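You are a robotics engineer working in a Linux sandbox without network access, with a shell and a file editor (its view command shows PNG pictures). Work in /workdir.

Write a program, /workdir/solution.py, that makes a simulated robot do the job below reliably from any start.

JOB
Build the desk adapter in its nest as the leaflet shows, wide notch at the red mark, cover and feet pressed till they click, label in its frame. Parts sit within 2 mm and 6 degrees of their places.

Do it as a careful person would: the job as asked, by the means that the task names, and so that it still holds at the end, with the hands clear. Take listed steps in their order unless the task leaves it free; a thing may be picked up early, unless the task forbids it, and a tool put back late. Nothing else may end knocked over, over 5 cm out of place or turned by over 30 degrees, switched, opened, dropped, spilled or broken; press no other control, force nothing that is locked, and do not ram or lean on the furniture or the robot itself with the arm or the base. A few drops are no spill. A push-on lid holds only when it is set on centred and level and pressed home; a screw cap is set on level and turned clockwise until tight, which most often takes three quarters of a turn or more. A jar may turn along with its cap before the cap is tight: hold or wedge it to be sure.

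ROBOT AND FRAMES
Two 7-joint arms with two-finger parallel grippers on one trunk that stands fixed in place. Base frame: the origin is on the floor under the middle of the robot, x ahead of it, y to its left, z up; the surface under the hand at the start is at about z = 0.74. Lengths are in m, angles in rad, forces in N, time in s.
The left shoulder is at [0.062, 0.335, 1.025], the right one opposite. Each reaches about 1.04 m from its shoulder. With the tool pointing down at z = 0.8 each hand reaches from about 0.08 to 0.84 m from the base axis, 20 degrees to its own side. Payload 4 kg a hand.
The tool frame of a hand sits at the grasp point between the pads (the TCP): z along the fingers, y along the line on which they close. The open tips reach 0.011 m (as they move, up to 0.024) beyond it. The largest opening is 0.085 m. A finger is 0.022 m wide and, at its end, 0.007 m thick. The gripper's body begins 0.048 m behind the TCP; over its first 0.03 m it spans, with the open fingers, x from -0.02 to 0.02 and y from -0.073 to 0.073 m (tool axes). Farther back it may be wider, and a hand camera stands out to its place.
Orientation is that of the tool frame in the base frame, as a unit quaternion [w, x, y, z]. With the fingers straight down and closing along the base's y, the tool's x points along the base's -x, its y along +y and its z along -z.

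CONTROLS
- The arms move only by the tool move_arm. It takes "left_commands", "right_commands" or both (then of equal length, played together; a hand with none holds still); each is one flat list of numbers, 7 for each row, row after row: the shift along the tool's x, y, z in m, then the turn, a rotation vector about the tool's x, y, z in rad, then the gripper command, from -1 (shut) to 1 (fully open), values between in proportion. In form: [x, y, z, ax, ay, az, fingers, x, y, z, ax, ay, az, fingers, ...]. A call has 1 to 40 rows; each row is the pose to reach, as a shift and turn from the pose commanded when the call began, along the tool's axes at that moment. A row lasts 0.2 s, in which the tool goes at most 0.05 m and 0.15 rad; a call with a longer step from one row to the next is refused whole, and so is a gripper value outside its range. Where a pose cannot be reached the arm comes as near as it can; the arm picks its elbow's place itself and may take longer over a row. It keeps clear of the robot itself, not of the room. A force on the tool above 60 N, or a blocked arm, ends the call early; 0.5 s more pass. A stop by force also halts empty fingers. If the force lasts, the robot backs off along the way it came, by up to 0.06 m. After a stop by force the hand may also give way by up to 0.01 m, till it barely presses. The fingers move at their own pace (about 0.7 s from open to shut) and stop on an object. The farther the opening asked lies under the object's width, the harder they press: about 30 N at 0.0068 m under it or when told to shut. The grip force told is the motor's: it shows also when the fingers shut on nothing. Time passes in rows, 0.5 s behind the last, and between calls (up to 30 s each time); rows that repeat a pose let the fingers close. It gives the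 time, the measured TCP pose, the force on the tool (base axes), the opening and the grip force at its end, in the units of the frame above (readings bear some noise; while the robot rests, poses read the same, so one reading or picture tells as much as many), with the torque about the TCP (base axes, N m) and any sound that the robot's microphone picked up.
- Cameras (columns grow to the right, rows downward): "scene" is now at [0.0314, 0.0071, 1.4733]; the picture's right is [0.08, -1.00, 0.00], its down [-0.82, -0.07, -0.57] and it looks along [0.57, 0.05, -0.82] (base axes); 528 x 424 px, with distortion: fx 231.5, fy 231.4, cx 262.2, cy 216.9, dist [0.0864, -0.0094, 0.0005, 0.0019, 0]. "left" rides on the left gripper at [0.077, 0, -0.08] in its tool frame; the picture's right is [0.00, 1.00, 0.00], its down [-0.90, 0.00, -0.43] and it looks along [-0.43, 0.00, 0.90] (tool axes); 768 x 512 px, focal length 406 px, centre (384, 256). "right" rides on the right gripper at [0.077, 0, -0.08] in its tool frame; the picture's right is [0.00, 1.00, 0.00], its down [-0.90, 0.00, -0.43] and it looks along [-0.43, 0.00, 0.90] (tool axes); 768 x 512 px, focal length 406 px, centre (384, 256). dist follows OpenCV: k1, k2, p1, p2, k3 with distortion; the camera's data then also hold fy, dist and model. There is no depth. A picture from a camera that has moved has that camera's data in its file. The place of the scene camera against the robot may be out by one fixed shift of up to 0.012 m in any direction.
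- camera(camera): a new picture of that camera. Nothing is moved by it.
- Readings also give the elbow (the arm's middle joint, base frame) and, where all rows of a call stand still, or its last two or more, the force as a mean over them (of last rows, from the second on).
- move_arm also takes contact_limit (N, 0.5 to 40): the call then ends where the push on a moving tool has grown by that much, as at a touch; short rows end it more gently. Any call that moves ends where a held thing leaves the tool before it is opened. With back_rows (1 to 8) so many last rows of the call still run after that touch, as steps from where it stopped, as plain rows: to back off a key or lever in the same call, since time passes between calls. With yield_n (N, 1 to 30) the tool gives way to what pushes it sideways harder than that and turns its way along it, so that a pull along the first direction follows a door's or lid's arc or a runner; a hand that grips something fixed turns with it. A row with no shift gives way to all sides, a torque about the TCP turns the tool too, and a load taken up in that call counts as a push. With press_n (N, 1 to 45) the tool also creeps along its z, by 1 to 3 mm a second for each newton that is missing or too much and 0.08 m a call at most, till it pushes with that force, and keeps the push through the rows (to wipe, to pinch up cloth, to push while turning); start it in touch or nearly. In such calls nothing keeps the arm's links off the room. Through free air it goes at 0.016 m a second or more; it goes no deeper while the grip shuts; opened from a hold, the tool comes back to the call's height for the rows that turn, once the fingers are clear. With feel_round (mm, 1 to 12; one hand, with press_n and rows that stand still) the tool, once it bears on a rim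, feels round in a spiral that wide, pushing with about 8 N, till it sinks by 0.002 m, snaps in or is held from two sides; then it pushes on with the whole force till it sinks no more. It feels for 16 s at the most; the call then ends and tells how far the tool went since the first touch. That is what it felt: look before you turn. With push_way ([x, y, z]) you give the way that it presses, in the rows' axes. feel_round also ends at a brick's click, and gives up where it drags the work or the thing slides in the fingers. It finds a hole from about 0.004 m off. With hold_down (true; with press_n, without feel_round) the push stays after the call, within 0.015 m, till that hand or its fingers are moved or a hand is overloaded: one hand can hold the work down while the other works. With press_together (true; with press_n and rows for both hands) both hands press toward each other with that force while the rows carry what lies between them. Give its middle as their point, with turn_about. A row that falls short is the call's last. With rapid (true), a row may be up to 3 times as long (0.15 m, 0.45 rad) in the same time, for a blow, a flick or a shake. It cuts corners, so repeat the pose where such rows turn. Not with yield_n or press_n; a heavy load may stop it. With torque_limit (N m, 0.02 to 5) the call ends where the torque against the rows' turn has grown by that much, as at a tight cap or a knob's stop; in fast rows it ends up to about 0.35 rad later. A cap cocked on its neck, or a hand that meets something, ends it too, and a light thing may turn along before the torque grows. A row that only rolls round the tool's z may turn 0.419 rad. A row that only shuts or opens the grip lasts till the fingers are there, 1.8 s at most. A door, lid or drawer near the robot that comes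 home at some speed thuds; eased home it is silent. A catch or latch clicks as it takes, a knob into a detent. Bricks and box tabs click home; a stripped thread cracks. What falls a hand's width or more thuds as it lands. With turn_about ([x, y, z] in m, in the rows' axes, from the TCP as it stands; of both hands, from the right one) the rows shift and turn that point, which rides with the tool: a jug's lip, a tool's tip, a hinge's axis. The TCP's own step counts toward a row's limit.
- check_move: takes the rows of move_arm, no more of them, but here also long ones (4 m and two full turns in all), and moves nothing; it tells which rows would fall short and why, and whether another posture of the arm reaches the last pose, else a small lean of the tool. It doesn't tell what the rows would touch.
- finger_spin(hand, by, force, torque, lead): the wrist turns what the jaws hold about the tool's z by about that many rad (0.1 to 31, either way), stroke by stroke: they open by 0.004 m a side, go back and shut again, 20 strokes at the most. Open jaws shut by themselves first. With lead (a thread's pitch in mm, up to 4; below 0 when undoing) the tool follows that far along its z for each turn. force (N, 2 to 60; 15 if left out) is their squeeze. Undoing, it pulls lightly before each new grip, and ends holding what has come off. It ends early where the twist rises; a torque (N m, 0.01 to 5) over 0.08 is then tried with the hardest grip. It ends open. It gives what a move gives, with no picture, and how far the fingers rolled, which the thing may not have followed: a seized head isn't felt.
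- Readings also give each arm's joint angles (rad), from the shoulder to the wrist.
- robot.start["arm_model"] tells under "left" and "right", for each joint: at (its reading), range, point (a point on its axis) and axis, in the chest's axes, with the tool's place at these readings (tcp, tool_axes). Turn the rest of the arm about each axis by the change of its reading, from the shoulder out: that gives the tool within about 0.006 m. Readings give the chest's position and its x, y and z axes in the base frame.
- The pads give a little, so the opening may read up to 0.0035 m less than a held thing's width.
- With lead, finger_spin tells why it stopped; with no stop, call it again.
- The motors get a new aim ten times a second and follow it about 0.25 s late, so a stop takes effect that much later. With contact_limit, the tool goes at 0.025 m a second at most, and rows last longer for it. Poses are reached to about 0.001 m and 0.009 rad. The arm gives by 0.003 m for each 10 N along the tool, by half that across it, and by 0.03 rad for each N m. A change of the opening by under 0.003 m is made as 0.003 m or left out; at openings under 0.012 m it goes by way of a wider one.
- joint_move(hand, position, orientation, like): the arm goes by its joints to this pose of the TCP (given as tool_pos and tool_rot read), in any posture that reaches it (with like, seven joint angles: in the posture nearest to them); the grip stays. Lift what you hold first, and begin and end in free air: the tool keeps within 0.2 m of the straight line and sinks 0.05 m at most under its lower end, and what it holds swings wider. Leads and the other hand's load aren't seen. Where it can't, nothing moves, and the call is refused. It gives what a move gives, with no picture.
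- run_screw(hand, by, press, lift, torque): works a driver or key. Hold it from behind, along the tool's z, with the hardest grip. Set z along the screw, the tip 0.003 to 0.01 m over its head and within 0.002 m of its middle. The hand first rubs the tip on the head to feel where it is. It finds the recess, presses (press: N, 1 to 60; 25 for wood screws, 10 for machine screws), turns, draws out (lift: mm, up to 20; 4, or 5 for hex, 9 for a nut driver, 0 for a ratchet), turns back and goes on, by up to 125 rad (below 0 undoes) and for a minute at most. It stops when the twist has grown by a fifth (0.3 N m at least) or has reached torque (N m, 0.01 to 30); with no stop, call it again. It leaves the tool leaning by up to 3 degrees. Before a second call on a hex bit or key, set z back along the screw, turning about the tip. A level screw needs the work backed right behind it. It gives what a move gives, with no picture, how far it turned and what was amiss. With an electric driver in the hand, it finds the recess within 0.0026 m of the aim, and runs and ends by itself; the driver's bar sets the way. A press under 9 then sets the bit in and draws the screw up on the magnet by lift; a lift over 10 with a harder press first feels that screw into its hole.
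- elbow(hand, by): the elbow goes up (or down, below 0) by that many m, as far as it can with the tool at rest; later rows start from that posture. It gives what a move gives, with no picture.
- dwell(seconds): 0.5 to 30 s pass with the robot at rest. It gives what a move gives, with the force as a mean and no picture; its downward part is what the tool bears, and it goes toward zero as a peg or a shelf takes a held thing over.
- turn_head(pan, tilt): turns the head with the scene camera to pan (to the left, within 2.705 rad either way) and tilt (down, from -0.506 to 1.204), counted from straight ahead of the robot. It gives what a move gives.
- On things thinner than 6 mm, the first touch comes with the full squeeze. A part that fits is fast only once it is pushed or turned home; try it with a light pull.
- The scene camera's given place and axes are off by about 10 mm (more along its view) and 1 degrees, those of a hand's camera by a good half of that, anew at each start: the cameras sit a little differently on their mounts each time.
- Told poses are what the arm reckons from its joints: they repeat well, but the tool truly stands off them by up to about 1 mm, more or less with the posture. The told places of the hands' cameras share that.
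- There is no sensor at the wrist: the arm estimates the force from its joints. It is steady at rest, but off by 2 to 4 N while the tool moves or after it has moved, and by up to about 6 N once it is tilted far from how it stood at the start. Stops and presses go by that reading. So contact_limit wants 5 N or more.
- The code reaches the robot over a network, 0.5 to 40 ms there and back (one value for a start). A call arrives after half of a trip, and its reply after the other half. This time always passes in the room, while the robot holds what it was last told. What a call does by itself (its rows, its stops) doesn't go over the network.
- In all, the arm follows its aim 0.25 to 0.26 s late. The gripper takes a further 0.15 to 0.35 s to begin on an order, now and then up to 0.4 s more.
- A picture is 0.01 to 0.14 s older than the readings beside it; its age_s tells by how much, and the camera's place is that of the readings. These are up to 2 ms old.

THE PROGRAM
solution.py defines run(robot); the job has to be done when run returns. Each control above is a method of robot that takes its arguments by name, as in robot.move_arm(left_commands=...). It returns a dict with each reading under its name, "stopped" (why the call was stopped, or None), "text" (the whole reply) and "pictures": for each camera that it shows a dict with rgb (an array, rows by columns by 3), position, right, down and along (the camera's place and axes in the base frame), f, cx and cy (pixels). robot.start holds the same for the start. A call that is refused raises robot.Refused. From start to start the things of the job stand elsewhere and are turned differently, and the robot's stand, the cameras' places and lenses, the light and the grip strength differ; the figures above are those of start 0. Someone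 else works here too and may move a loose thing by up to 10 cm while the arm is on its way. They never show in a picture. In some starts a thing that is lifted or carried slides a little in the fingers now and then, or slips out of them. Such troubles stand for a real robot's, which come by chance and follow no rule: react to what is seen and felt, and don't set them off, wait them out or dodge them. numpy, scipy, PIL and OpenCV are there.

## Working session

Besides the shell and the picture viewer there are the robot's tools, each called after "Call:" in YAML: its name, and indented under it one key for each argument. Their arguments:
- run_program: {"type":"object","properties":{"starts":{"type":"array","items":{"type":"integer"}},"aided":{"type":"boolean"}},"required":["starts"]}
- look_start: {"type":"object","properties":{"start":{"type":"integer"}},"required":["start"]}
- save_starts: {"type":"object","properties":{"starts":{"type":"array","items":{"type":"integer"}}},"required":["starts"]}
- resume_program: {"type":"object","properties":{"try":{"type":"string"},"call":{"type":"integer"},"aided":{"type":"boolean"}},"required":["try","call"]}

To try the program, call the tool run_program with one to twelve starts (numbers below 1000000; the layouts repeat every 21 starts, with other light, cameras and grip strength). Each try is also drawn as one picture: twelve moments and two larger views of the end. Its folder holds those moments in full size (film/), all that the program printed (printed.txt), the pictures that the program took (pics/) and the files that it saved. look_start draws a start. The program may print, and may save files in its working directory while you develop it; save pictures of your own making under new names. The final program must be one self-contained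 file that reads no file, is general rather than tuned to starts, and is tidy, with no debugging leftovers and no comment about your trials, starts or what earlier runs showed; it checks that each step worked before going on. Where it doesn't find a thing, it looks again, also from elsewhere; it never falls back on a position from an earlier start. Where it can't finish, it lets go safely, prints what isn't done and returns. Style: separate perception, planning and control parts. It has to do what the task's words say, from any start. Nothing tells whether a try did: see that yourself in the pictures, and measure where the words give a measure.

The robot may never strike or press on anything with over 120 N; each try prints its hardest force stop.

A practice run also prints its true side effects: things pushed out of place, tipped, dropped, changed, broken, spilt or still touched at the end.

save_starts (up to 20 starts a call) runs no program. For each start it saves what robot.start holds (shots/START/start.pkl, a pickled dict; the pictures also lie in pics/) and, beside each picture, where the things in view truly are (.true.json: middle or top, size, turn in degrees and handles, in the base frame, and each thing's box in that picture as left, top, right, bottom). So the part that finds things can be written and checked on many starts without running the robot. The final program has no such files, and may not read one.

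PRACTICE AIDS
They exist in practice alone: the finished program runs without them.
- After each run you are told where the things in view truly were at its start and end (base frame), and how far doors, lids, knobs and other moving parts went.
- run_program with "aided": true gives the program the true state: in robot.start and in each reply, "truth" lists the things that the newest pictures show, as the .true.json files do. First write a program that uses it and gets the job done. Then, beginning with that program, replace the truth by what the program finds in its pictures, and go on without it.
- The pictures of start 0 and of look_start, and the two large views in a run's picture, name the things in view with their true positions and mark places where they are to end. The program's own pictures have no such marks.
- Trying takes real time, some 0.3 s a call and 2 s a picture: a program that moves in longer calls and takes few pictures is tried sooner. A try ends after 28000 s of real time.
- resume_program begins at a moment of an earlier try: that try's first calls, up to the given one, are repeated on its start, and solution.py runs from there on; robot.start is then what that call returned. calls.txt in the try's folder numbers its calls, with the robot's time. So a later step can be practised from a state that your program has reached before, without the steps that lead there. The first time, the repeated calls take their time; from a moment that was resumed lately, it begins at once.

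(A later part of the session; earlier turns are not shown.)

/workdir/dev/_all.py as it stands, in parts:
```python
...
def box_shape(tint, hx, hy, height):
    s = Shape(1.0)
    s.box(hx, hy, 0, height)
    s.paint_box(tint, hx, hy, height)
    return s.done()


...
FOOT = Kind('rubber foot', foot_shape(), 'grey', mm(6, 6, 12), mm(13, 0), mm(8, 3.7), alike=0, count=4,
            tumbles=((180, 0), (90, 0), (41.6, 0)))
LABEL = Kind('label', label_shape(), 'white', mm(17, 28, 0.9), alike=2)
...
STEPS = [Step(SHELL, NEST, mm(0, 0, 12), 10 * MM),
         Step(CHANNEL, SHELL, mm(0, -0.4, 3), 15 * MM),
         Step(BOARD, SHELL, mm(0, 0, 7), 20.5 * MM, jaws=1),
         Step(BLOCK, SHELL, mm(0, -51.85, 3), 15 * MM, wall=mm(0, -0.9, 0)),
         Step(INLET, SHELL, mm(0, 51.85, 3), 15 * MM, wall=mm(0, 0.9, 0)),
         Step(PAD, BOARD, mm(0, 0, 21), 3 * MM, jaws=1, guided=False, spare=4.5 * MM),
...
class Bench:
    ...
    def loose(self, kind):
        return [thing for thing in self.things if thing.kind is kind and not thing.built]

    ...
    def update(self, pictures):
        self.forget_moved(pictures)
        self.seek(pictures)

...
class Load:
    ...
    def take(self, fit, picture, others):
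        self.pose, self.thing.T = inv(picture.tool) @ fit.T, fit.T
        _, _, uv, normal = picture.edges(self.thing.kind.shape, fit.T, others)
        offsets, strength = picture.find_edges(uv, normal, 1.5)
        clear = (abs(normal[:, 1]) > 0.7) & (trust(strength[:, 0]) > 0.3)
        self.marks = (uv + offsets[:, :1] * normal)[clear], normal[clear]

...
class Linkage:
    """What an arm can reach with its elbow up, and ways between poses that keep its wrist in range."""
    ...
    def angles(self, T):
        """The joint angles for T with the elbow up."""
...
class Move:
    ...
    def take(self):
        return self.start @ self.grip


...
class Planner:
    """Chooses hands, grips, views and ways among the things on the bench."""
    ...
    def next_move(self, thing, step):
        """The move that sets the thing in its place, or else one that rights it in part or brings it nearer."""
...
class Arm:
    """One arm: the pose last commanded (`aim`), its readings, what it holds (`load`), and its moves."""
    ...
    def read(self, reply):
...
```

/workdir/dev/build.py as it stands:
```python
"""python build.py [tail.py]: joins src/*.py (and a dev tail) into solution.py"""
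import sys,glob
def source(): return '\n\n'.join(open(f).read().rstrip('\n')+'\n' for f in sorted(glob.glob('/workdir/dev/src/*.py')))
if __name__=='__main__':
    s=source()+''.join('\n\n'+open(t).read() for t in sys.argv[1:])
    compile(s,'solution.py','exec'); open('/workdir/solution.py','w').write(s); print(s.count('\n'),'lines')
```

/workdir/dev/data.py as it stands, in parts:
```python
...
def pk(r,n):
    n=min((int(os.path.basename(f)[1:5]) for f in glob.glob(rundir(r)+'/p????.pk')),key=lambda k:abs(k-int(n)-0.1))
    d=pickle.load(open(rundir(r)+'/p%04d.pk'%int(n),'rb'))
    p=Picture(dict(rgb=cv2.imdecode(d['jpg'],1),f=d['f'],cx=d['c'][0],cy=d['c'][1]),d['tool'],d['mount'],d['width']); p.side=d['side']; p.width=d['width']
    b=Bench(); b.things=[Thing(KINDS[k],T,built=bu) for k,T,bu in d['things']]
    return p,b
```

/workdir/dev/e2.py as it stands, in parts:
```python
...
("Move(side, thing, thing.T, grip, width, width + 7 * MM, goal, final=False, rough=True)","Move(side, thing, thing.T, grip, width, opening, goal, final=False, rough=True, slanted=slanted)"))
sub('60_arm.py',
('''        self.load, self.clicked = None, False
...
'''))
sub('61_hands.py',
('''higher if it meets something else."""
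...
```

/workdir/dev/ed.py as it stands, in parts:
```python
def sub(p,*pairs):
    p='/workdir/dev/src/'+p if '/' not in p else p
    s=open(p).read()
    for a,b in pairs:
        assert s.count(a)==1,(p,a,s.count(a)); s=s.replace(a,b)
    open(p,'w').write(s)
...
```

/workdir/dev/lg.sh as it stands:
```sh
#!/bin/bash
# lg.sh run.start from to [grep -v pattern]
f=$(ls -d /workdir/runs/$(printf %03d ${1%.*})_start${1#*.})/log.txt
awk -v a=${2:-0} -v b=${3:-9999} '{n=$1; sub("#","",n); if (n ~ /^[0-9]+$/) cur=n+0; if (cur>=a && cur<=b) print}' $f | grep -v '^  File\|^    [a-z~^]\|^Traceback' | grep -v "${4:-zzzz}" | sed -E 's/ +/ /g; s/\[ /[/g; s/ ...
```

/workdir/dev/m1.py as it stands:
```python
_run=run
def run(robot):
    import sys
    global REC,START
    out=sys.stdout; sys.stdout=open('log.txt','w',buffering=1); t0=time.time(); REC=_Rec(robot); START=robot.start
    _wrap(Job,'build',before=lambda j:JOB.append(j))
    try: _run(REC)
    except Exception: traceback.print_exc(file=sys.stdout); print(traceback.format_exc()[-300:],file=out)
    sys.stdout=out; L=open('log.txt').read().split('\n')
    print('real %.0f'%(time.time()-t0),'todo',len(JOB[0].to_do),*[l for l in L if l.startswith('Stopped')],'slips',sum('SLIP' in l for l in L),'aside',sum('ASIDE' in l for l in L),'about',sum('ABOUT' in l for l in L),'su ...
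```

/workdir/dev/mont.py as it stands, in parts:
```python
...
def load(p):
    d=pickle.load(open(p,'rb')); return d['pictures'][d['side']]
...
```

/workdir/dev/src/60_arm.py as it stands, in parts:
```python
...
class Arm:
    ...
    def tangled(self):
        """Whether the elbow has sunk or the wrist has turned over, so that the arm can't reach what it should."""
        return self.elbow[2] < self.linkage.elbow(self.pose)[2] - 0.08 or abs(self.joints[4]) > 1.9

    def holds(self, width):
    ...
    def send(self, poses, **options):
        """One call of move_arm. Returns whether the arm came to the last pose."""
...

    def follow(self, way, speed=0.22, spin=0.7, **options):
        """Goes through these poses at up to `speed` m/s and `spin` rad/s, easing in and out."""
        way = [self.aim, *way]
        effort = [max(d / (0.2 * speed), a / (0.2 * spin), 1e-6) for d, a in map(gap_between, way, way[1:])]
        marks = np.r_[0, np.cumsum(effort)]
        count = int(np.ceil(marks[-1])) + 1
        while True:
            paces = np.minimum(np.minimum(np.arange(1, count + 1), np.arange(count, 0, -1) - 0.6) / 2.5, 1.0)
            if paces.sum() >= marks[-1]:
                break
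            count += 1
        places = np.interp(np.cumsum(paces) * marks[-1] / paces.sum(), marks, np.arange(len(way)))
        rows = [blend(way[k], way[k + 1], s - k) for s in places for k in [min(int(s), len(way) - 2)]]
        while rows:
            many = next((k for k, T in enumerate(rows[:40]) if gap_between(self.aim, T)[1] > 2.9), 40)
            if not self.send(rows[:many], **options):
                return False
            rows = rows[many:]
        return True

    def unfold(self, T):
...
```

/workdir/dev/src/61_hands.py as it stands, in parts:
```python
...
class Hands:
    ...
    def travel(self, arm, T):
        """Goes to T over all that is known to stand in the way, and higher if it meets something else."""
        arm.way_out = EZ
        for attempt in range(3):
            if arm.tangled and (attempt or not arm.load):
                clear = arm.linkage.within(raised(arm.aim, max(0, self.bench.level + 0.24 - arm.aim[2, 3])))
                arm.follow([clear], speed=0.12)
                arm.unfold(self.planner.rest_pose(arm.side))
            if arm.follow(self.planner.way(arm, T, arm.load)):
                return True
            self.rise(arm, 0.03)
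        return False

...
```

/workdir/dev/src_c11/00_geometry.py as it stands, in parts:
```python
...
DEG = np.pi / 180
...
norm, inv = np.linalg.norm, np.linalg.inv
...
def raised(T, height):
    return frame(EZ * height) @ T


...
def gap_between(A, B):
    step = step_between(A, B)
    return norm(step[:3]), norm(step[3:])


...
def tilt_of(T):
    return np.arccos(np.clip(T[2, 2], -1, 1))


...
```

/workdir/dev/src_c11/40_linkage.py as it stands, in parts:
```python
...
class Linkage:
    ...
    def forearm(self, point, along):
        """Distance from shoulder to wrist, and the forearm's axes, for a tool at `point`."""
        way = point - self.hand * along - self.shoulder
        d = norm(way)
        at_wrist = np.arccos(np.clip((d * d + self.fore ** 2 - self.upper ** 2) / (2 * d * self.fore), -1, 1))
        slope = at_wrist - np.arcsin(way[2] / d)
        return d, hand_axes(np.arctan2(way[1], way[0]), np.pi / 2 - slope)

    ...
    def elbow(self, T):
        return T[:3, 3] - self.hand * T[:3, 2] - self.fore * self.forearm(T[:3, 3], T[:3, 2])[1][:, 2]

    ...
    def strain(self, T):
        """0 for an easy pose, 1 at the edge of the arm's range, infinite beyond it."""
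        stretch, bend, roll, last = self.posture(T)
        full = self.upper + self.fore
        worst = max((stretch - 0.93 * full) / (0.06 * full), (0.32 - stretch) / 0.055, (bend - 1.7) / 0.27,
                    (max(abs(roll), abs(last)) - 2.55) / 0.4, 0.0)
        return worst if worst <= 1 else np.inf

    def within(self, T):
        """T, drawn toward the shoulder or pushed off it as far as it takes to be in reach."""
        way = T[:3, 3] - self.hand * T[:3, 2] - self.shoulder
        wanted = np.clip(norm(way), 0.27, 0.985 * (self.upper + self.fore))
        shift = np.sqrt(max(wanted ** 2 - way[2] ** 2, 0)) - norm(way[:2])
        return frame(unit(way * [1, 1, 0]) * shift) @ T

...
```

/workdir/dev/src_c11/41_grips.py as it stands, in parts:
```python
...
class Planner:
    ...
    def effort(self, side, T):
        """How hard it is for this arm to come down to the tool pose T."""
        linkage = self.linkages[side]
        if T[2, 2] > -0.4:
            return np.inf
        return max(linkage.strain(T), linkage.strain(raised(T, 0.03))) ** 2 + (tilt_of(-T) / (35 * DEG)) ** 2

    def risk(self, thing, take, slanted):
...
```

```bash
cd /workdir/dev; sed -n 200,360p src/41_grips.py
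```

```text
    def retrieve(self, thing):
        """A move that takes a small thing out of a tight or awkward place to a free spot; None if there is none."""
        lying = frame(-thing.middle * [1, 1, 0] - thing.bottom * EZ) @ thing.T
        goals = [flat(*spot, k * np.pi / 4) @ lying for spot in self.free_spots(thing) for k in range(8)]
        best = np.inf, None
        for cost, side, take, width in sorted(self.rough_grips(thing), key=lambda option: option[0]):
            if cost >= best[0]:
                break
            opening, grip = width + 7 * MM, inv(thing.T) @ take
            room, slanted = self.access(thing, take, opening, width)
            cost += max(0, 3 * MM - room) / MM
            if room > 0.3 * MM and cost < best[0] and (cost := cost + self.risk(thing, take, slanted)) < best[0]:
                reached = [goal for goal in goals if self.can_reach(side, goal @ grip, opening, thing)]
                if reached:
                    goal = min(reached, key=lambda goal: self.effort(side, goal @ grip))
                    best = cost, Move(side, thing, thing.T, grip, width, opening, goal, final=False, rough=True, slanted=slanted)
        return best[1]

    def rake(self, thing):
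        """A way to hook the fingers in or behind a thing and to draw it nearer; None if there is none."""
        side, linkage = min(self.linkages.items(), key=lambda item: norm(item[1].shoulder - thing.middle))
        bearing = np.arctan2(*(thing.middle - linkage.shoulder)[1::-1])
        body = balls_at(thing.T, shape_balls(thing.kind.shape))
        for length, aside in itertools.product((0.09, 0.06, 0.035), np.array([0, 15, -15, 30, -30]) * DEG):
            out = turn(EZ * (bearing + aside)) @ EX
            if min(clearance(body - [*out * s, 0], self.bench.solids(thing)) for s in np.linspace(0, length, 6)) < 4 * MM:
                continue
            for beyond, lean in itertools.product(np.arange(0, 0.1, 0.005), np.array([22, 30, 38, 46]) * DEG):
                R = hand_axes(bearing + aside, lean)
                tip = np.r_[(thing.middle + beyond * out)[:2], self.bench.level + 6 * MM + pad_drop(R, Rake.opening)]
                begin = frame(tip - (tip_beyond(Rake.opening) + MM) * R[:, 2], R)
                end = frame(-out * length) @ begin
                if self.effort(side, begin) < 2.2 and self.room(end, Rake.opening, thing) > 3 * MM and \
                        min(self.room(raised(begin, height), Rake.opening) for height in (0, 0.01, 0.02)) > 2 * MM:
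                    return Rake(side, thing, begin, end)
        return None

    def pressing(self, point):
        """The hand and the tool pose that best set the shut finger tips on a point."""
        poses = [fingertip_on(point, hand_axes(heading, lean)) for heading in np.arange(4) * np.pi / 2 for lean in LEANS]
        return min(itertools.product(self.linkages, poses), key=lambda pair: self.effort(*pair))

    def pinch(self, label, place):
        """How one hand, held level, takes the label by a long edge while the other watches; None if it can't."""
        best = np.inf, None
        for side, angle, y in itertools.product(self.linkages, np.array([0, 10, 20, 30]) * DEG, mm(-18, -21)):
            other = next(name for name in self.linkages if name != side)
            edge = np.sign((self.linkages[side].shoulder - self.linkages[other].shoulder) @ label.T[:3, 0])
            along = np.array([-edge * np.cos(angle), np.sin(angle), 0])
            R = np.stack([np.cross(edge * EZ, along), edge * EZ, along], 1)
            pinch = Pinch(side, other, frame([edge * 10 * MM, y, 0.7 * MM] - tip_beyond(0) * along, R), edge)
            take, give = label.T @ pinch.grip, pinch.slanted(place) @ pinch.grip
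            room = min(self.room(backed(take, back), pinch.opening, label, self.bench.the(FEEDER)) for back in (0, 0.02, 0.04))
            cost = sum(self.linkages[side].strain(T) for T in (take, backed(take, 0.04), give, backed(give, 0.04)))
            cost += sum(self.linkages[other].strain(pinch.watching(T)) for T in (label.T, place))
            cost += angle + (y < -20 * MM) / 2 + max(0, 1 - room / (8 * MM))
            cost += abs(self.linkages[side].angles(take)[4] - self.linkages[side].angles(give)[4]) ** 2
            if room > 3 * MM and self.room(take, pinch.opening, label) > MM and self.room(give, 0, label) > 0:
                best = min(best, (cost, pinch), key=lambda pair: pair[0])
        return best[1]

    def can_reach(self, side, T, width, thing):
        """Whether the hand that holds this thing can go to T."""
        return self.effort(side, T) < np.inf and self.room(T, width, thing) > -0.5 * MM

    def free_spots(self, thing):
        """Bare places on the bench, well away from all else, nearest to the middle between the arms first."""
        bench, reach = self.bench, norm(thing.kind.shape.bounds[1, :2]) + 0.025
        left = norm((bench.cells - thing.middle)[..., :2], axis=-1) < reach
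        gaps = cv2.distanceTransform(np.uint8((bench.bare > 0.5) | left), cv2.DIST_L2, 3) * 5 * MM
        middle = np.mean([linkage.shoulder for linkage in self.linkages.values()], 0) + 0.4 * EX
        spots = []
        for cell in sorted(bench.cells[gaps > reach], key=lambda cell: norm(cell - middle)):
            if all(norm(cell - spot) > 0.06 for spot in spots) and \
                    clearance(np.r_[cell, reach][None], bench.solids(thing)) > 0 and len(spots) < 5:
                spots.append(cell)
        return spots

    def relay(self, thing, step, tumble):
        """The best move that lays the thing down this way up on a free spot, and its cost."""
        kind, place = thing.kind, self.bench.place_for(step)
        rests = [flat(*spot[:2], 0, yaw_of(place) + k * np.pi / 4) @ resting(kind, self.bench.level, tumble)
                 for spot in self.free_spots(thing) for k in range(8)]
        if tumble == (0, 0) and kind.alike:
            rests = [T for T in rests if self.may_go_on(thing, T, step)]
        cost, move = self.carry_to(thing, rests, np.flatnonzero(kind.widths)) if rests else (np.inf, None)
        return cost, move and replace(move, final=False)

    def may_go_on(self, thing, T, step):
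        """Whether the thing, laid down at T, could then be set in its place with ease."""
        before, thing.T = thing.T, T
        cost = self.carry_to(thing, equal_poses(thing.kind, self.bench.place_for(step)), [step.jaws])[0]
        thing.T = before
        return cost < 2

    def next_move(self, thing, step):
        """The move that sets the thing in its place, or else one that rights it in part or brings it nearer."""
        cost, move = self.carry_to(thing, equal_poses(thing.kind, self.bench.place_for(step)), [step.jaws])
        if cost < 4:
            return move
        relays = []
        for tumble in ((0, 0), *thing.kind.tumbles):
            gain = tilt_of(thing.T) / DEG - norm(tumble)
            extra, relay = self.relay(thing, step, tumble) if gain > -20 else (np.inf, None)
            if relay and (gain > 20 or extra < cost - 3):
                relays.append((extra + (norm(tumble) / 45) ** 2 + 10 * (gain <= 20), relay))
        if relays:
            return min(relays, key=lambda pair: pair[0])[1]
        return move or self.retrieve(thing) or (self.rake(thing) if self.bench.carries(thing) else None)

    def put_aside(self, side, load):
        """Where the held thing can be stood on the bench as it is now held; None if nowhere."""
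        thing = load.thing
        rests = [flat(*spot[:2], height, k * np.pi / 4) @ resting(thing.kind, self.bench.level)
                 for height in (0, 3 * MM, 6 * MM) for spot in self.free_spots(thing) for k in range(8)]
        rests = [T for T in rests if self.can_reach(side, T @ inv(load.pose), load.width, thing)]
        return min(rests, key=lambda T: self.effort(side, T @ inv(load.pose)) + 300 * T[2, 3], default=None)

    def rest_pose(self, side):
        """Where a hand waits, out of the other's way."""
        shoulder = self.linkages[side].shoulder
        return frame(shoulder + [0.32, 0.12 * np.sign(shoulder[1]), -0.03], hand_axes(0))

    def view(self, point, eyes, arms, width=WIDEST):
        """The arm and the tool pose that best show the point from one of these eye points."""
        options = []
        for eye, heading, lean in itertools.product(eyes, np.arange(12) * 30 * DEG, np.array([-25, -10, 10, 25]) * DEG):
            R = hand_axes(heading, lean)
            T = frame(eye - R @ MOUNT[:3, 3], R)
            right, down, along = unit(carry(inv(T @ MOUNT), point))
            if abs(right) < 0.3 and -0.3 < down < 0.15 and along > 0:
                options += [(arm.linkage.strain(T) ** 2 + abs(arm.linkage.posture(T)[2] - arm.roll) / 3 + abs(lean)
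                             + np.hypot(right, down) + rank, arm, T) for rank, arm in enumerate(arms)]
        for cost, arm, T in sorted(options, key=lambda option: option[0]):
            if cost < np.inf and self.room(T, width) > 12 * MM:
                return arm, T
        return None, None

    def way(self, arm, T, load=None):
        """Poses that lead up, across and down to T, as low as is safe."""
        linkage, balls = arm.linkage, hand_balls(round(max(arm.opening, arm.width), 3))
        if load:
            balls = np.r_[balls, balls_at(load.pose, shape_balls(load.thing.kind.shape))]
        solids, ends = self.bench.solids(load and load.thing), (arm.aim, T)
        for height in min(end[2, 3] for end in ends) + np.arange(0, 0.3, 0.015):
            high = [linkage.within(raised(end, max(0.0, height - end[2, 3]))) for end in ends]
            across = [linkage.within(pose) for pose in linkage.sweep(*high, arm.roll)]
            if all(clearance(there, solids, rough=True) > 10 * MM and (there[:, 2] - there[:, 3]).min() > self.bench.level + 0.028
                   for there in (balls_at(pose, balls) for pose in across)):
                break
        return [*across, T]
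```

```bash
cd /workdir/dev; cat > t34.py <<'EOF'
import glob,re,numpy as np
np.set_printoptions(precision=2,suppress=True,linewidth=200)
nrel=0
for f in sorted(glob.glob('/workdir/runs/0[3-6]*/log.txt')):
    if int(f.split('/')[3][:3])<35: continue
    plan='';ep=[];lab=False
    L=open(f).read().split('\n')
    def flush():
        global ep
        if ep and not lab:
            e=min(ep,key=lambda e:e[0][2]); 
            if e[0][2]<1.2: print(f.split('/')[3][1:].replace('_start','.'),e[2],e[3][:5],e[0],e[1],len(ep),plan[:60])
        ep=[]
    for l in L:
        if '=== LABEL' in l: flush(); lab=True
        if ' plan (' in l or ' close ' in l or 'survey' in l:
            flush(); plan=l.split('plan')[1].replace("'",'') if ' plan (' in l else plan if False else 'look'
            nrel+='relay' in l
        m=re.search(r'(\d+) +\d+ +TANGLED (\w+) \[(.*?)\] \[(.*?)\]',l)
        if m: ep.append((np.array(m[3].split(),float),np.array(m[4].split(','),float),m[1],m[2]))
        if 'leant' in l: print('   ',f.split('/')[3],l[:100])
    flush()
print(nrel)
EOF
python t34.py
```

```text
35.81 174 right [0.05 0.09 1.06] [ 1.61  1.48  1.11  1.27 -0.15  1.06 -1.77] 6  (right, relay, lean -30/60 roll -0 head -45 open 16)
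36.125 494 left [0.4  0.53 1.16] [-0.5   1.26 -0.92  1.86  0.09  0.01  1.31] 5  (left, relay, lean 50/-40 roll 0 head 45 open 16)
36.130 281 right [ 0.47 -0.39  1.07] [-0.13  1.49 -1.25  0.84  0.46  0.94  1.26] 3  (right, relay, lean 50/-40 roll -0 head 90 open 6)
48.153 29 right [ 0.46 -0.28  1.15] [ 0.14  1.28 -1.1   1.03  1.07  1.34  2.1 ] 7  (right, final, lean 0/-0 roll -0 head 180 open 16)
58.162 163 left [0.47 0.42 1.06] [-0.19  1.49 -1.03  1.1   0.13  1.34  1.93] 6  (left, relay, lean -30/60 roll -0 head -135 open 16)
58.178 104 right [ 0.43 -0.46  1.18] [-0.3   1.2  -1.04  1.19  1.    1.26  1.24] 5  (right, final, lean 0/0 roll -0 head 0 open 16)
58.178 178 right [ 0.43 -0.21  1.17] [ 0.33  1.22 -1.1   1.34  1.1   1.23  1.16] 5  (right, final, lean -0/-0 roll 0 head 0 open 16)
58.185 377 right [ 0.45 -0.48  1.1 ] [-0.35  1.41 -1.    1.23  0.26  0.47  1.21] 5  (right, relay, lean 50/-40 roll 0 head 135 open 16)
60.200 300 left [0.41 0.55 1.07] [-0.54  1.47 -1.03  0.99  0.26  1.36  1.9 ] 5  (left, relay, lean 50/-40 roll -0 head 90 open 16)
    060_start200       #337 {} the left upper arm leant on something, up to 17 N
60.200 342 left [0.42 0.4  0.82] [-0.15  2.08 -2.3   1.95  1.85  1.68 -3.06] 10  (left, relay, lean 50/-40 roll 0 head 90 open 16)
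49
```

```bash
cd /workdir/dev; cat t_plan.py | head -30; python - <<'EOF'
from ed import *
sub('40_linkage.py',("""    def within(self, T):""","""    def overturn(self, T):
        \"\"\"From 0 to 1, how far the wrist is toward bending the other way, where the arm tends to tangle.\"\"\"
        return np.clip((T[:3, 2] @ self.forearm(T[:3, 3], T[:3, 2])[1][:, 0] + 0.2) / 0.4, 0, 1)

    def within(self, T):"""))
sub('41_grips.py',("""        return max(linkage.strain(T), linkage.strain(raised(T, 0.03))) ** 2 + (tilt_of(-T) / (35 * DEG)) ** 2
""","""        strain = max(linkage.strain(T), linkage.strain(raised(T, 0.03)))
        return strain ** 2 + (tilt_of(-T) / (35 * DEG)) ** 2 + linkage.overturn(T)
"""))
sub('60_arm.py',("""        return self.elbow[2] < self.linkage.elbow(self.pose)[2] - 0.08 or abs(self.joints[4]) > 1.9
""","""        return self.elbow[2] < self.linkage.elbow(self.pose)[2] - 0.08 or self.overturned

    @property
    def overturned(self):
        return abs(self.joints[4]) > 1.7

    @property
    def elbow_down(self):
        \"\"\"Whether the elbow is on its way down to the bench.\"\"\"
        return self.tangled and self.elbow[2] < self.linkage.shoulder[2]
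"""),
("""        while rows:
            many = next((k for k, T in enumerate(rows[:40]) if gap_between(self.aim, T)[1] > 2.9), 40)
            if not self.send(rows[:many], **options):
                return False
            rows = rows[many:]
        return True
""","""        while rows:  # the tool is tilted in stages, with an eye on the elbow
            many = next((k for k, T in enumerate(rows[:40])
                         if gap_between(self.aim, T)[1] > 2.9 or tilt_of(inv(self.aim) @ T) > 0.45), 40)
            if not self.send(rows[:many], **options) or self.elbow_down:
                return False
            rows = rows[many:]
        return True
"""))
sub('61_hands.py',("if arm.tangled and (attempt or not arm.load):","if arm.tangled and (attempt or arm.overturned or not arm.load):"))
EOF
grep -n "def tilt_of" -A3 src/00_geometry.py; grep -n "follow(" src/*.py | grep -v "def follow" | grep -c options
```

```text
from data import *
W=pickle.load(open('layouts.pk','rb')); K={k.name:k for k in list(NAMES.values())+[NEST]}
def mk(n):
    P=startpics(n); b=Bench(); b.fixtures=find_leaflet(P,0.74)+find_trays(P,0.74); b.bare=seen_from_above(P,['mat'],b.cells)
    b.bare[(b.cells[...,0]>0.31)&(b.cells[...,0]<0.5)&(abs(b.cells[...,1]-W[n][0][1][1,3])<0.38)]=1
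    b.things=[Thing(K[nm],T) for nm,T in W[n] if nm!='label']; b.the(NEST).T[2,3]=0.74
    s=pickle.load(open(f'/workdir/shots/{n}/start.pkl','rb'))
    return b,Planner(b,{k:Linkage(s,k) for k in('left','right')})
if __name__=='__main__':
  for n in [int(a) for a in sys.argv[1:]] or range(21):
    b,pl=mk(n); out=[]; t0=time.time()
    for st in STEPS:
        if not b.loose(st.kind): continue
        th=b.loose(st.kind)[0]; o=st.kind.name.split()[-1][:4]
        for i in range(5):
            m=pl.next_move(th,st)
            if m is None: o+=' NONE'; break
            if isinstance(m,Rake): o+=' RAKE%s%d'%(m.side[0],np.arcsin(m.begin[2,0])/DEG); th.T=m.end@inv(m.begin)@th.T; continue
            l=lambda T: int(round(np.arcsin(T[2,0])/DEG))
            o+=' %s%d'%(m.side[0].upper(),l(m.take))+('/%d'%l(m.goal@m.grip) if abs(l(m.take)-l(m.goal@m.grip))>2 else '')+('r%d'%round(np.arcsin(m.take[2,1])/DEG) if abs(m.take[2,1])>0.05 else '')+('' if m.opening-m.width>0.015 else 'o%d'%round((m.opening-m.width)*1e3))+('' if m.final else '>')
            th.T=m.goal
            if m.final: break
        th.T=b.place_for(st); th.built=True; out.append(o)
    print(n,'t%.0f'%(time.time()-t0),' | '.join(out),flush=True)
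100:def tilt_of(T):
101-    return np.arccos(np.clip(T[2, 2], -1, 1))
102-
103-
0
```

```bash
cd /workdir/dev; python - <<'EOF'
from ed import *
sub('60_arm.py',("def follow(self, way, speed=0.22, spin=0.7, **options):","def follow(self, way, speed=0.22, spin=0.7):"),("self.send(rows[:many], **options) or","self.send(rows[:many]) or"))
EOF
nproc; cat > t35.py <<'EOF'
from data import *
np.set_printoptions(precision=2,suppress=True,linewidth=150)
s=pickle.load(open('/workdir/shots/171/start.pkl','rb'))
d=pickle.load(open('/workdir/runs/060_start200/snap11.pk','rb')); s.update(d['start'])
for n in (295,329):
    p,b=pk('60.200',n+2); b.bare=d['bare']; b.fixtures=[(box_shape('pink',*(bd[1]*1e3)),T) for bd,T in d['fix']]
    pl=Planner(b,{k:Linkage(s,k) for k in('left','right')}); th=b.loose(FOOT)[0]; th.T=pk('60.200',n+2)[1].loose(FOOT)[0].T
    t0=time.time(); m=pl.next_move(th,STEPS[-1]); L=pl.linkages[m.side]
    print(th.T[:3,3],m.side,m.take[:3,2],(m.goal@m.grip)[:3,2],np.array(L.angles(m.take)),np.array(L.angles(m.goal@m.grip)),L.overturn(m.take),time.time()-t0)
EOF
python t35.py; (for k in "0 1 2 3 4" "5 6 7 8 9" "10 11 12 13 14" "15 16 17 18 19 20"; do python t_plan.py $k & done; wait) | sort -n
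```

```text
2
[0.6  0.22 0.75] left [-0.28 -0.71 -0.64] [ 0.45  0.46 -0.77] [-0.19  1.23  0.    1.03 -0.71  1.47  2.43] [1.13 1.02 0.   1.42 0.74 1.11 0.74] 0.0 8.045455932617188
[ 0.38 -0.03  0.75] left [ 0.41  0.65 -0.64] [ 0.45  0.46 -0.77] [ 1.26  1.16  0.    1.23  0.64  1.43 -2.58] [1.13 1.02 0.   1.42 0.74 1.11 0.74] 0.0 8.176644325256348
0 t1 shel L0 | chan R0 | boar L0 | bloc R-8 | inle L-8 | pad L0 | can R0 | cove L0 | foot L0 | foot L0 | foot L0 | foot L0
1 t2 shel R0 | chan R0 | boar R0 | bloc R0 | inle R-8 | pad L8 | can R8 | cove L0 | foot L15 | foot R15 | foot R15 | foot L15
2 t0 shel L0 | chan L0 | boar R0 | bloc R0 | inle L-8 | pad L0 | can L0 | cove L0 | foot L8 | foot L0 | foot L0
3 t6 shel RAKEr22 R8 | chan L15 | boar L0 | bloc R15 | inle L15 | pad L0 | can L0 | cove L0 | foot L8 | foot L8 | foot R22
4 t19 shel R0 | chan L0 | boar L0 | bloc L-8 | inle R8 | pad L0 | can R0 | cove L0 | foot L8 | foot R50/-40o6> L20/-28> L22/-20 | foot L0 | foot L0
5 t1 shel L0 | chan R8 | boar R-8 | bloc L0 | inle L0 | pad L0 | can L8 | cove L0 | foot L0 | foot L0 | foot L0 | foot L15
6 t1 shel R0 | chan R8 | boar L0 | bloc R0 | inle R0 | pad L0 | can R0 | cove L0 | foot R0 | foot L0 | foot R8 | foot L8
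7 t1 shel L0 | chan L0 | boar L8 | bloc R8 | inle L15 | pad L0 | can L0 | cove L0 | foot L0 | foot L0
8 t0 shel L0 | chan R8 | boar L0 | bloc R0 | inle L0 | pad L0 | can R22 | cove L0 | foot L0
9 t2 shel L0 | chan R0 | boar R-8 | bloc R0 | inle L0 | pad L0 | can L0 | cove L0 | foot L0 | foot L8
10 t20 shel R0 | chan R0 | boar R0 | bloc L0 | inle R0 | pad L8 | can R0 | cove R0 | foot R8 | foot L50/-40> L20/-28> L22/-20 | foot L0 | foot L0
11 t16 shel L0 | chan L0 | boar L0 | bloc R0 | inle L8 | pad L0 | can L8 | cove L0 | foot L0 | foot L8 | foot L50/-40> L20/-28> L22/-20 | foot L0
12 t1 shel L0 | chan L-8 | boar L-8 | bloc R15 | inle L0 | pad L0 | can L0 | cove L0 | foot L0 | foot L-30 | foot L0 | foot L8
13 t2 shel L0 | chan R8 | boar R8> L0 | bloc L0 | inle R15 | pad L8 | can R8 | cove L0 | foot L15 | foot L8 | foot L0
14 t4 shel L0 | chan RAKEr22 L38 | boar L0 | bloc L0 | inle L0 | pad L0 | can L0 | cove L0 | foot L0 | foot L0 | foot L0 | foot L0
15 t2 shel L0 | chan R8 | boar L8 | bloc R8 | inle R8 | pad L0 | can L0 | cove L0 | foot L0 | foot L0 | foot L0 | foot L0
16 t1 shel L0 | chan R8 | boar L0 | bloc R0 | inle L38 | pad L8 | can R8 | cove L0 | foot L8 | foot L8 | foot L0
17 t25 shel R8 | chan R8 | boar L0 | bloc R0 | inle R-8> L8 | pad L0 | can R15 | cove L0 | foot L8 | foot R15 | foot R50/-40> L20/-28> L22/-20 | foot L0
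18 t0 shel R8 | chan L8 | boar R-15 | bloc R0 | inle L8 | pad L8 | can L15 | cove L0 | foot L8 | foot L8 | foot L0
19 t3 shel R0 | chan R8 | boar L0 | bloc R0 | inle R15> L8 | pad L8 | can L0 | cove L0 | foot L8 | foot L22 | foot L0 | foot L0
20 t13 shel L0 | chan R0 | boar R0 | bloc R0 | inle R0 | pad L8 | can R0 | cove L0 | foot L8 | foot L50/-40> L20/-28> L22/-20 | foot L0
```

```bash
cd /workdir/dev; python build.py tail.py hooks.py m1.py
```

```text
2620 lines
```

Call:
run_program:
  starts: [200,202,203,207,208,209]

```text
start 200: the program ran to its end; ended at 829 s after 415 calls; force stops 0; side effects: none; picture: runs/061_start200/film.png
truly, at the start (base frame, m): lower shell middle [0.587, -0.045, 0.749], turned -54.0 degrees; shield channel middle [0.473, 0.163, 0.752], turned -8.0 degrees; finished circuit board middle [0.446, 0.033, 0.75], turned 76.0 degrees; grey inlet middle [0.727, 0.046, 0.752], turned -73.0 degrees; orange output block middle [0.531, -0.166, 0.752], turned -78.0 degrees; blue thermal pad middle [0.717, 0.25, 0.759], turned -100.0 degrees; copper shield can middle [0.699, -0.029, 0.752], turned -27.0 degrees; rating label middle [0.497, 0.4, 0.816], turned -74.0 degrees; desk adapter cover middle [0.488, 0.256, 0.75], turned -89.0 degrees; rubber foot middle [0.67, 0.392, 0.746], turned 71.0 degrees; rubber foot middle [0.782, 0.414, 0.746], turned -25.0 degrees; rubber foot middle [0.595, 0.215, 0.746], turned -98.0 degrees; rubber foot middle [0.725, 0.199, 0.746], turned -93.0 degrees; label feeder middle [0.55, 0.415, 0.777], turned -74.0 degrees; mains inlet middle [0.532, 0.558, 0.758], turned -90.0 degrees; brown capacitor middle [0.596, 0.571, 0.764], turned -90.0 degrees
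truly, at the end (base frame, m): lower shell middle [0.611, 0.134, 0.761], turned -90.0 degrees; rating label middle [0.497, 0.4, 0.816], turned -74.0 degrees; desk adapter cover middle [0.611, 0.134, 0.78], turned -90.0 degrees; rubber foot middle [0.562, 0.153, 0.793], turned -152.0 degrees; rubber foot middle [0.66, 0.153, 0.793], turned 91.0 degrees; rubber foot middle [0.66, 0.115, 0.793], turned 172.0 degrees; label feeder middle [0.55, 0.415, 0.777], turned -74.0 degrees; mains inlet middle [0.532, 0.558, 0.758], turned -90.0 degrees; brown capacitor middle [0.596, 0.571, 0.764], turned -90.0 degrees; blue film capacitor middle [0.532, 0.648, 0.757], turned -90.0 degrees; pink parts holder middle [0.6, 0.603, 0.745], turned -90.0 degrees; yellow transformer middle [0.662, 0.565, 0.762], turned -90.0 degrees; heat sink middle [0.662, 0.645, 0.762], turned -90.0 degrees
real 1296 todo 2 Stopped: the rubber foot was not found. Not done: rubber foot, label. slips 1 aside 0 about 8 surveys 7

start 202: the program ran to its end; ended at 566 s after 377 calls; force stops 0; side effects: none; picture: runs/061_start202/film.png
truly, at the start (base frame, m): lower shell middle [0.538, -0.159, 0.749], turned 75.0 degrees; shield channel middle [0.563, -0.268, 0.752], turned 121.0 degrees; finished circuit board middle [0.746, -0.089, 0.75], turned 113.0 degrees; grey inlet middle [0.711, -0.192, 0.752], turned -6.0 degrees; orange output block middle [0.481, -0.05, 0.752], turned 148.0 degrees; blue thermal pad middle [0.77, 0.132, 0.759], turned -93.0 degrees; copper shield can middle [0.66, -0.33, 0.752], turned 3.0 degrees; rating label middle [0.555, 0.306, 0.816], turned -85.0 degrees; desk adapter cover middle [0.542, 0.162, 0.75], turned 168.0 degrees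; rubber foot middle [0.499, 0.324, 0.746], turned -5.0 degrees; rubber foot middle [0.653, 0.135, 0.746], turned 161.0 degrees; rubber foot middle [0.687, 0.199, 0.746], turned -55.0 degrees; label feeder middle [0.61, 0.31, 0.777], turned -85.0 degrees; small parts holder middle [0.772, 0.177, 0.749], turned -93.0 degrees; mains inlet middle [0.582, 0.458, 0.758], turned -90.0 degrees; brown capacitor middle [0.646, 0.471, 0.764], turned -90.0 degrees
truly, at the end (base frame, m): lower shell middle [0.661, 0.034, 0.761], turned -90.0 degrees; rating label middle [0.66, 0.035, 0.791], turned -92.0 degrees; desk adapter cover middle [0.661, 0.034, 0.78], turned -90.0 degrees; rubber foot middle [0.71, 0.053, 0.793], turned 38.0 degrees; rubber foot middle [0.612, 0.053, 0.793], turned 69.0 degrees; rubber foot middle [0.71, 0.015, 0.793], turned 123.0 degrees; rubber foot middle [0.612, 0.015, 0.793], turned -143.0 degrees; mains inlet middle [0.582, 0.458, 0.758], turned -90.0 degrees; green capacitor middle [0.582, 0.503, 0.76], turned -90.0 degrees; blue film capacitor middle [0.582, 0.548, 0.757], turned -90.0 degrees; label feeder middle [0.61, 0.31, 0.777], turned -85.0 degrees; brown capacitor middle [0.646, 0.471, 0.764], turned -90.0 degrees; green capacitor middle [0.646, 0.551, 0.76], turned -90.0 degrees; pink parts holder middle [0.65, 0.503, 0.745], turned -90.0 degrees; yellow transformer middle [0.712, 0.465, 0.762], turned -90.0 degrees; heat sink middle [0.712, 0.545, 0.762], turned -90.0 degrees
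real 906 todo 0 slips 0 aside 0 about 0 surveys 1

start 203: the program ran to its end; ended at 663 s after 436 calls; force stops 0; side effects: none; picture: runs/061_start203/film.png
truly, at the start (base frame, m): lower shell middle [0.58, -0.018, 0.749], turned -92.0 degrees; shield channel middle [0.854, -0.103, 0.752], turned -166.0 degrees; finished circuit board middle [0.407, -0.065, 0.75], turned -111.0 degrees; grey inlet middle [0.441, 0.117, 0.752], turned -174.0 degrees; orange output block middle [0.459, 0.061, 0.752], turned 1.0 degrees; blue thermal pad middle [0.682, 0.227, 0.759], turned -113.0 degrees; copper shield can middle [0.502, -0.107, 0.752], turned 101.0 degrees; rating label middle [0.498, 0.422, 0.816], turned -76.0 degrees; desk adapter cover middle [0.513, 0.267, 0.75], turned -86.0 degrees; rubber foot middle [0.372, 0.148, 0.746], turned 177.0 degrees; rubber foot middle [0.48, 0.097, 0.746], turned -52.0 degrees; rubber foot middle [0.453, 0.371, 0.746], turned 64.0 degrees; rubber foot middle [0.604, 0.263, 0.746], turned -138.0 degrees; label feeder middle [0.551, 0.436, 0.777], turned -76.0 degrees; small parts holder middle [0.7, 0.269, 0.749], turned -113.0 degrees; mains inlet middle [0.532, 0.558, 0.758], turned -90.0 degrees
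truly, at the end (base frame, m): lower shell middle [0.611, 0.134, 0.761], turned -90.0 degrees; rating label middle [0.61, 0.136, 0.791], turned -93.0 degrees; desk adapter cover middle [0.611, 0.134, 0.78], turned -90.0 degrees; rubber foot middle [0.562, 0.153, 0.793], turned 80.0 degrees; rubber foot middle [0.66, 0.115, 0.793], turned -146.0 degrees; rubber foot middle [0.66, 0.153, 0.793], turned -157.0 degrees; rubber foot middle [0.562, 0.115, 0.793], turned -147.0 degrees; label feeder middle [0.551, 0.436, 0.777], turned -76.0 degrees; mains inlet middle [0.532, 0.558, 0.758], turned -90.0 degrees; green capacitor middle [0.532, 0.603, 0.76], turned -90.0 degrees; brown capacitor middle [0.596, 0.571, 0.764], turned -90.0 degrees; blue film capacitor middle [0.532, 0.648, 0.757], turned -90.0 degrees; pink parts holder middle [0.6, 0.603, 0.745], turned -90.0 degrees; yellow transformer middle [0.662, 0.565, 0.762], turned -90.0 degrees; heat sink middle [0.662, 0.645, 0.762], turned -90.0 degrees; small parts holder middle [0.7, 0.269, 0.749], turned -113.0 degrees
real 1041 todo 0 slips 2 aside 0 about 3 surveys 1

start 207: the program ran to its end; ended at 536 s after 360 calls; force stops 0; side effects: none; picture: runs/061_start207/film.png
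truly, at the start (base frame, m): lower shell middle [0.706, -0.058, 0.749], turned -36.0 degrees; shield channel middle [0.525, -0.211, 0.752], turned -153.0 degrees; finished circuit board middle [0.682, -0.21, 0.75], turned -100.0 degrees; grey inlet middle [0.48, 0.045, 0.752], turned -28.0 degrees; orange output block middle [0.691, -0.281, 0.752], turned 115.0 degrees; blue thermal pad middle [0.742, 0.193, 0.759], turned -94.0 degrees; copper shield can middle [0.79, 0.103, 0.752], turned -175.0 degrees; rating label middle [0.501, 0.372, 0.816], turned -92.0 degrees; desk adapter cover middle [0.538, 0.226, 0.75], turned -122.0 degrees; rubber foot middle [0.494, 0.143, 0.746], turned -61.0 degrees; rubber foot middle [0.783, 0.346, 0.746], turned -63.0 degrees; rubber foot middle [0.673, 0.152, 0.746], turned -137.0 degrees; rubber foot middle [0.688, 0.355, 0.746], turned -77.0 degrees; label feeder middle [0.556, 0.37, 0.777], turned -92.0 degrees; mains inlet middle [0.582, 0.508, 0.758], turned -90.0 degrees; small parts holder middle [0.745, 0.238, 0.749], turned -94.0 degrees
truly, at the end (base frame, m): lower shell middle [0.661, 0.085, 0.761], turned -90.0 degrees; rating label middle [0.661, 0.084, 0.791], turned -90.0 degrees; desk adapter cover middle [0.661, 0.085, 0.78], turned -90.0 degrees; rubber foot middle [0.71, 0.104, 0.793], turned -106.0 degrees; rubber foot middle [0.612, 0.066, 0.793], turned 143.0 degrees; rubber foot middle [0.71, 0.066, 0.793], turned -138.0 degrees; rubber foot middle [0.612, 0.104, 0.793], turned -168.0 degrees; label feeder middle [0.556, 0.37, 0.777], turned -92.0 degrees; mains inlet middle [0.582, 0.508, 0.758], turned -90.0 degrees; brown capacitor middle [0.646, 0.521, 0.764], turned -90.0 degrees; pink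 parts holder middle [0.65, 0.553, 0.745], turned -90.0 degrees; yellow transformer middle [0.712, 0.515, 0.762], turned -90.0 degrees; heat sink middle [0.712, 0.595, 0.762], turned -90.0 degrees
real 820 todo 0 slips 0 aside 0 about 0 surveys 1

start 208: the program ran to its end; ended at 535 s after 357 calls; force stops 0; side effects: none; picture: runs/061_start208/film.png
truly, at the start (base frame, m): lower shell middle [0.743, -0.14, 0.749], turned 170.0 degrees; shield channel middle [0.726, -0.297, 0.752], turned -149.0 degrees; finished circuit board middle [0.472, -0.152, 0.75], turned 86.0 degrees; grey inlet middle [0.778, -0.02, 0.752], turned 4.0 degrees; orange output block middle [0.611, -0.25, 0.752], turned 2.0 degrees; blue thermal pad middle [0.736, 0.132, 0.759], turned -100.0 degrees; copper shield can middle [0.464, -0.04, 0.752], turned -70.0 degrees; rating label middle [0.584, 0.325, 0.816], turned -81.0 degrees; desk adapter cover middle [0.47, 0.131, 0.75], turned 138.0 degrees; rubber foot middle [0.573, 0.183, 0.746], turned -173.0 degrees; rubber foot middle [0.86, 0.3, 0.746], turned -154.0 degrees; rubber foot middle [0.659, 0.191, 0.746], turned -2.0 degrees; rubber foot middle [0.456, 0.253, 0.746], turned 98.0 degrees; label feeder middle [0.639, 0.334, 0.777], turned -81.0 degrees; mains inlet middle [0.582, 0.458, 0.758], turned -90.0 degrees; small parts holder middle [0.744, 0.176, 0.749], turned -100.0 degrees
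truly, at the end (base frame, m): lower shell middle [0.661, 0.034, 0.761], turned -90.0 degrees; rating label middle [0.66, 0.035, 0.791], turned -92.0 degrees; desk adapter cover middle [0.661, 0.034, 0.78], turned -90.0 degrees; rubber foot middle [0.71, 0.053, 0.793], turned -146.0 degrees; rubber foot middle [0.612, 0.054, 0.793], turned 52.0 degrees; rubber foot middle [0.612, 0.016, 0.793], turned -89.0 degrees; rubber foot middle [0.71, 0.015, 0.793], turned 74.0 degrees; mains inlet middle [0.582, 0.458, 0.758], turned -90.0 degrees; brown capacitor middle [0.646, 0.471, 0.764], turned -90.0 degrees; label feeder middle [0.639, 0.334, 0.777], turned -81.0 degrees; pink parts holder middle [0.65, 0.503, 0.745], turned -90.0 degrees; yellow transformer middle [0.712, 0.465, 0.762], turned -90.0 degrees; heat sink middle [0.712, 0.545, 0.762], turned -90.0 degrees
real 843 todo 0 slips 0 aside 0 about 1 surveys 1

start 209: the program ran to its end; ended at 592 s after 374 calls; force stops 0; side effects: none; picture: runs/061_start209/film.png
truly, at the start (base frame, m): lower shell middle [0.457, -0.079, 0.749], turned 179.0 degrees; shield channel middle [0.712, -0.193, 0.752], turned -24.0 degrees; finished circuit board middle [0.587, -0.129, 0.75], turned -119.0 degrees; grey inlet middle [0.488, -0.215, 0.752], turned -31.0 degrees; orange output block middle [0.514, -0.274, 0.752], turned -75.0 degrees; blue thermal pad middle [0.715, 0.095, 0.759], turned -90.0 degrees; copper shield can middle [0.45, -0.33, 0.752], turned 86.0 degrees; rating label middle [0.519, 0.273, 0.816], turned -83.0 degrees; desk adapter cover middle [0.433, 0.126, 0.75], turned -61.0 degrees; rubber foot middle [0.401, 0.042, 0.746], turned 156.0 degrees; rubber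 foot middle [0.551, 0.182, 0.746], turned 8.0 degrees; rubber foot middle [0.589, 0.065, 0.746], turned -39.0 degrees; rubber foot middle [0.6, 0.111, 0.746], turned 174.0 degrees; label feeder middle [0.573, 0.279, 0.777], turned -83.0 degrees; small parts holder middle [0.715, 0.14, 0.749], turned -90.0 degrees; mains inlet middle [0.532, 0.408, 0.758], turned -90.0 degrees
truly, at the end (base frame, m): lower shell middle [0.611, -0.015, 0.761], turned -90.0 degrees; rating label middle [0.61, -0.014, 0.791], turned -92.0 degrees; desk adapter cover middle [0.611, -0.015, 0.78], turned -90.0 degrees; rubber foot middle [0.66, 0.004, 0.793], turned 65.0 degrees; rubber foot middle [0.562, 0.003, 0.793], turned 103.0 degrees; rubber foot middle [0.562, -0.035, 0.792], turned 167.0 degrees; rubber foot middle [0.66, -0.034, 0.793], turned -52.0 degrees; green capacitor middle [0.532, 0.453, 0.76], turned -90.0 degrees; mains inlet middle [0.532, 0.408, 0.758], turned -90.0 degrees; blue film capacitor middle [0.532, 0.498, 0.757], turned -90.0 degrees; brown capacitor middle [0.596, 0.421, 0.764], turned -90.0 degrees; green capacitor middle [0.596, 0.501, 0.76], turned -90.0 degrees; pink parts holder middle [0.6, 0.453, 0.745], turned -90.0 degrees; label feeder middle [0.573, 0.279, 0.777], turned -83.0 degrees; yellow transformer middle [0.662, 0.415, 0.762], turned -90.0 degrees; heat sink middle [0.662, 0.495, 0.762], turned -90.0 degrees
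real 1507 todo 0 slips 0 aside 0 about 0 surveys 1
```

```bash
cd /workdir/dev; W=170 ./lg.sh 61.200 285 420 'miss\|inspect' | cut -c1-160 | head -60
```

```text
 296 466 survey nest [611.0 134.9 740.4] y-90 t0 s0.8 m0.22; feeder [554.6 416.1 738.8] y-74 t0 s0.8 m0.30
 301 483 ABOUT 
 312 511 survey nest [611.0 134.9 740.4] y-90 t0 s0.8 m0.22; feeder [554.6 416.6 739.2] y-74 t0 s0.8 m0.33; foot [815.6 -278.0 746.4] y169 t90 s0.7 m0.02
 320 545 ABOUT foot [629.7 -278.0 746.4] y-175 t90 s0.7 m0.13
 320 545 close False foot [801.8 -277.5 746.8] y42 t151 s0.4 m0.02
 328 559 ABOUT 
 328 559 close False foot [620.8 -280.7 746.5] y179 t90 s0.3 m0.06
 342 591 survey nest [611.0 134.9 740.4] y-90 t0 s0.8 m0.22; feeder [554.5 415.8 739.0] y-74 t0 s0.8 m0.31
 347 609 ABOUT 
 358 638 survey nest [611.0 134.9 740.4] y-90 t0 s0.8 m0.22; feeder [554.9 416.3 739.6] y-74 t0 s0.8 m0.33; foot [817.4 -278.7 746.4] y176 t90 s0.7 m0.00
 368 680 TANGLED right [0.3 -0.0 1.2] [0.827, 1.124, 1.239, 1.187, -0.695, 1.162, -0.888]
 369 680 ABOUT 
 369 680 close False foot [801.6 -279.4 739.2] y169 t65 s0.4 m0.10
 371 698 UNFOLD True right [-0.349, 0.136, 0.014, 1.887, -0.002, 1.114, 0.363]
 385 717 survey nest [611.0 134.9 740.4] y-90 t0 s0.8 m0.22; feeder [554.1 415.7 738.9] y-74 t0 s0.8 m0.31
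 389 735 TANGLED left [0.3 0.4 1.2] [-0.278, 0.932, -1.237, 1.6, 0.925, 1.114, -0.0]
 390 735 ABOUT 
 391 752 TANGLED left [0.3 0.4 1.3] [-0.293, 0.836, -1.332, 1.456, 0.808, 1.3, 0.017]
 392 756 UNFOLD True left [-0.377, 0.138, -0.01, 1.883, -0.002, 1.117, 0.367]
 403 771 survey nest [611.0 134.9 740.4] y-90 t0 s0.8 m0.22; feeder [554.7 416.7 739.3] y-74 t0 s0.8 m0.32; foot [817.1 -278.1 746.4] y173 t90 s0.7 m0.02
 414 813 ABOUT 
 414 813 close False foot [803.4 -279.9 739.6] y172 t65 s0.4 m0.11
Stopped: the rubber foot was not found. Not done: rubber foot, label.
```

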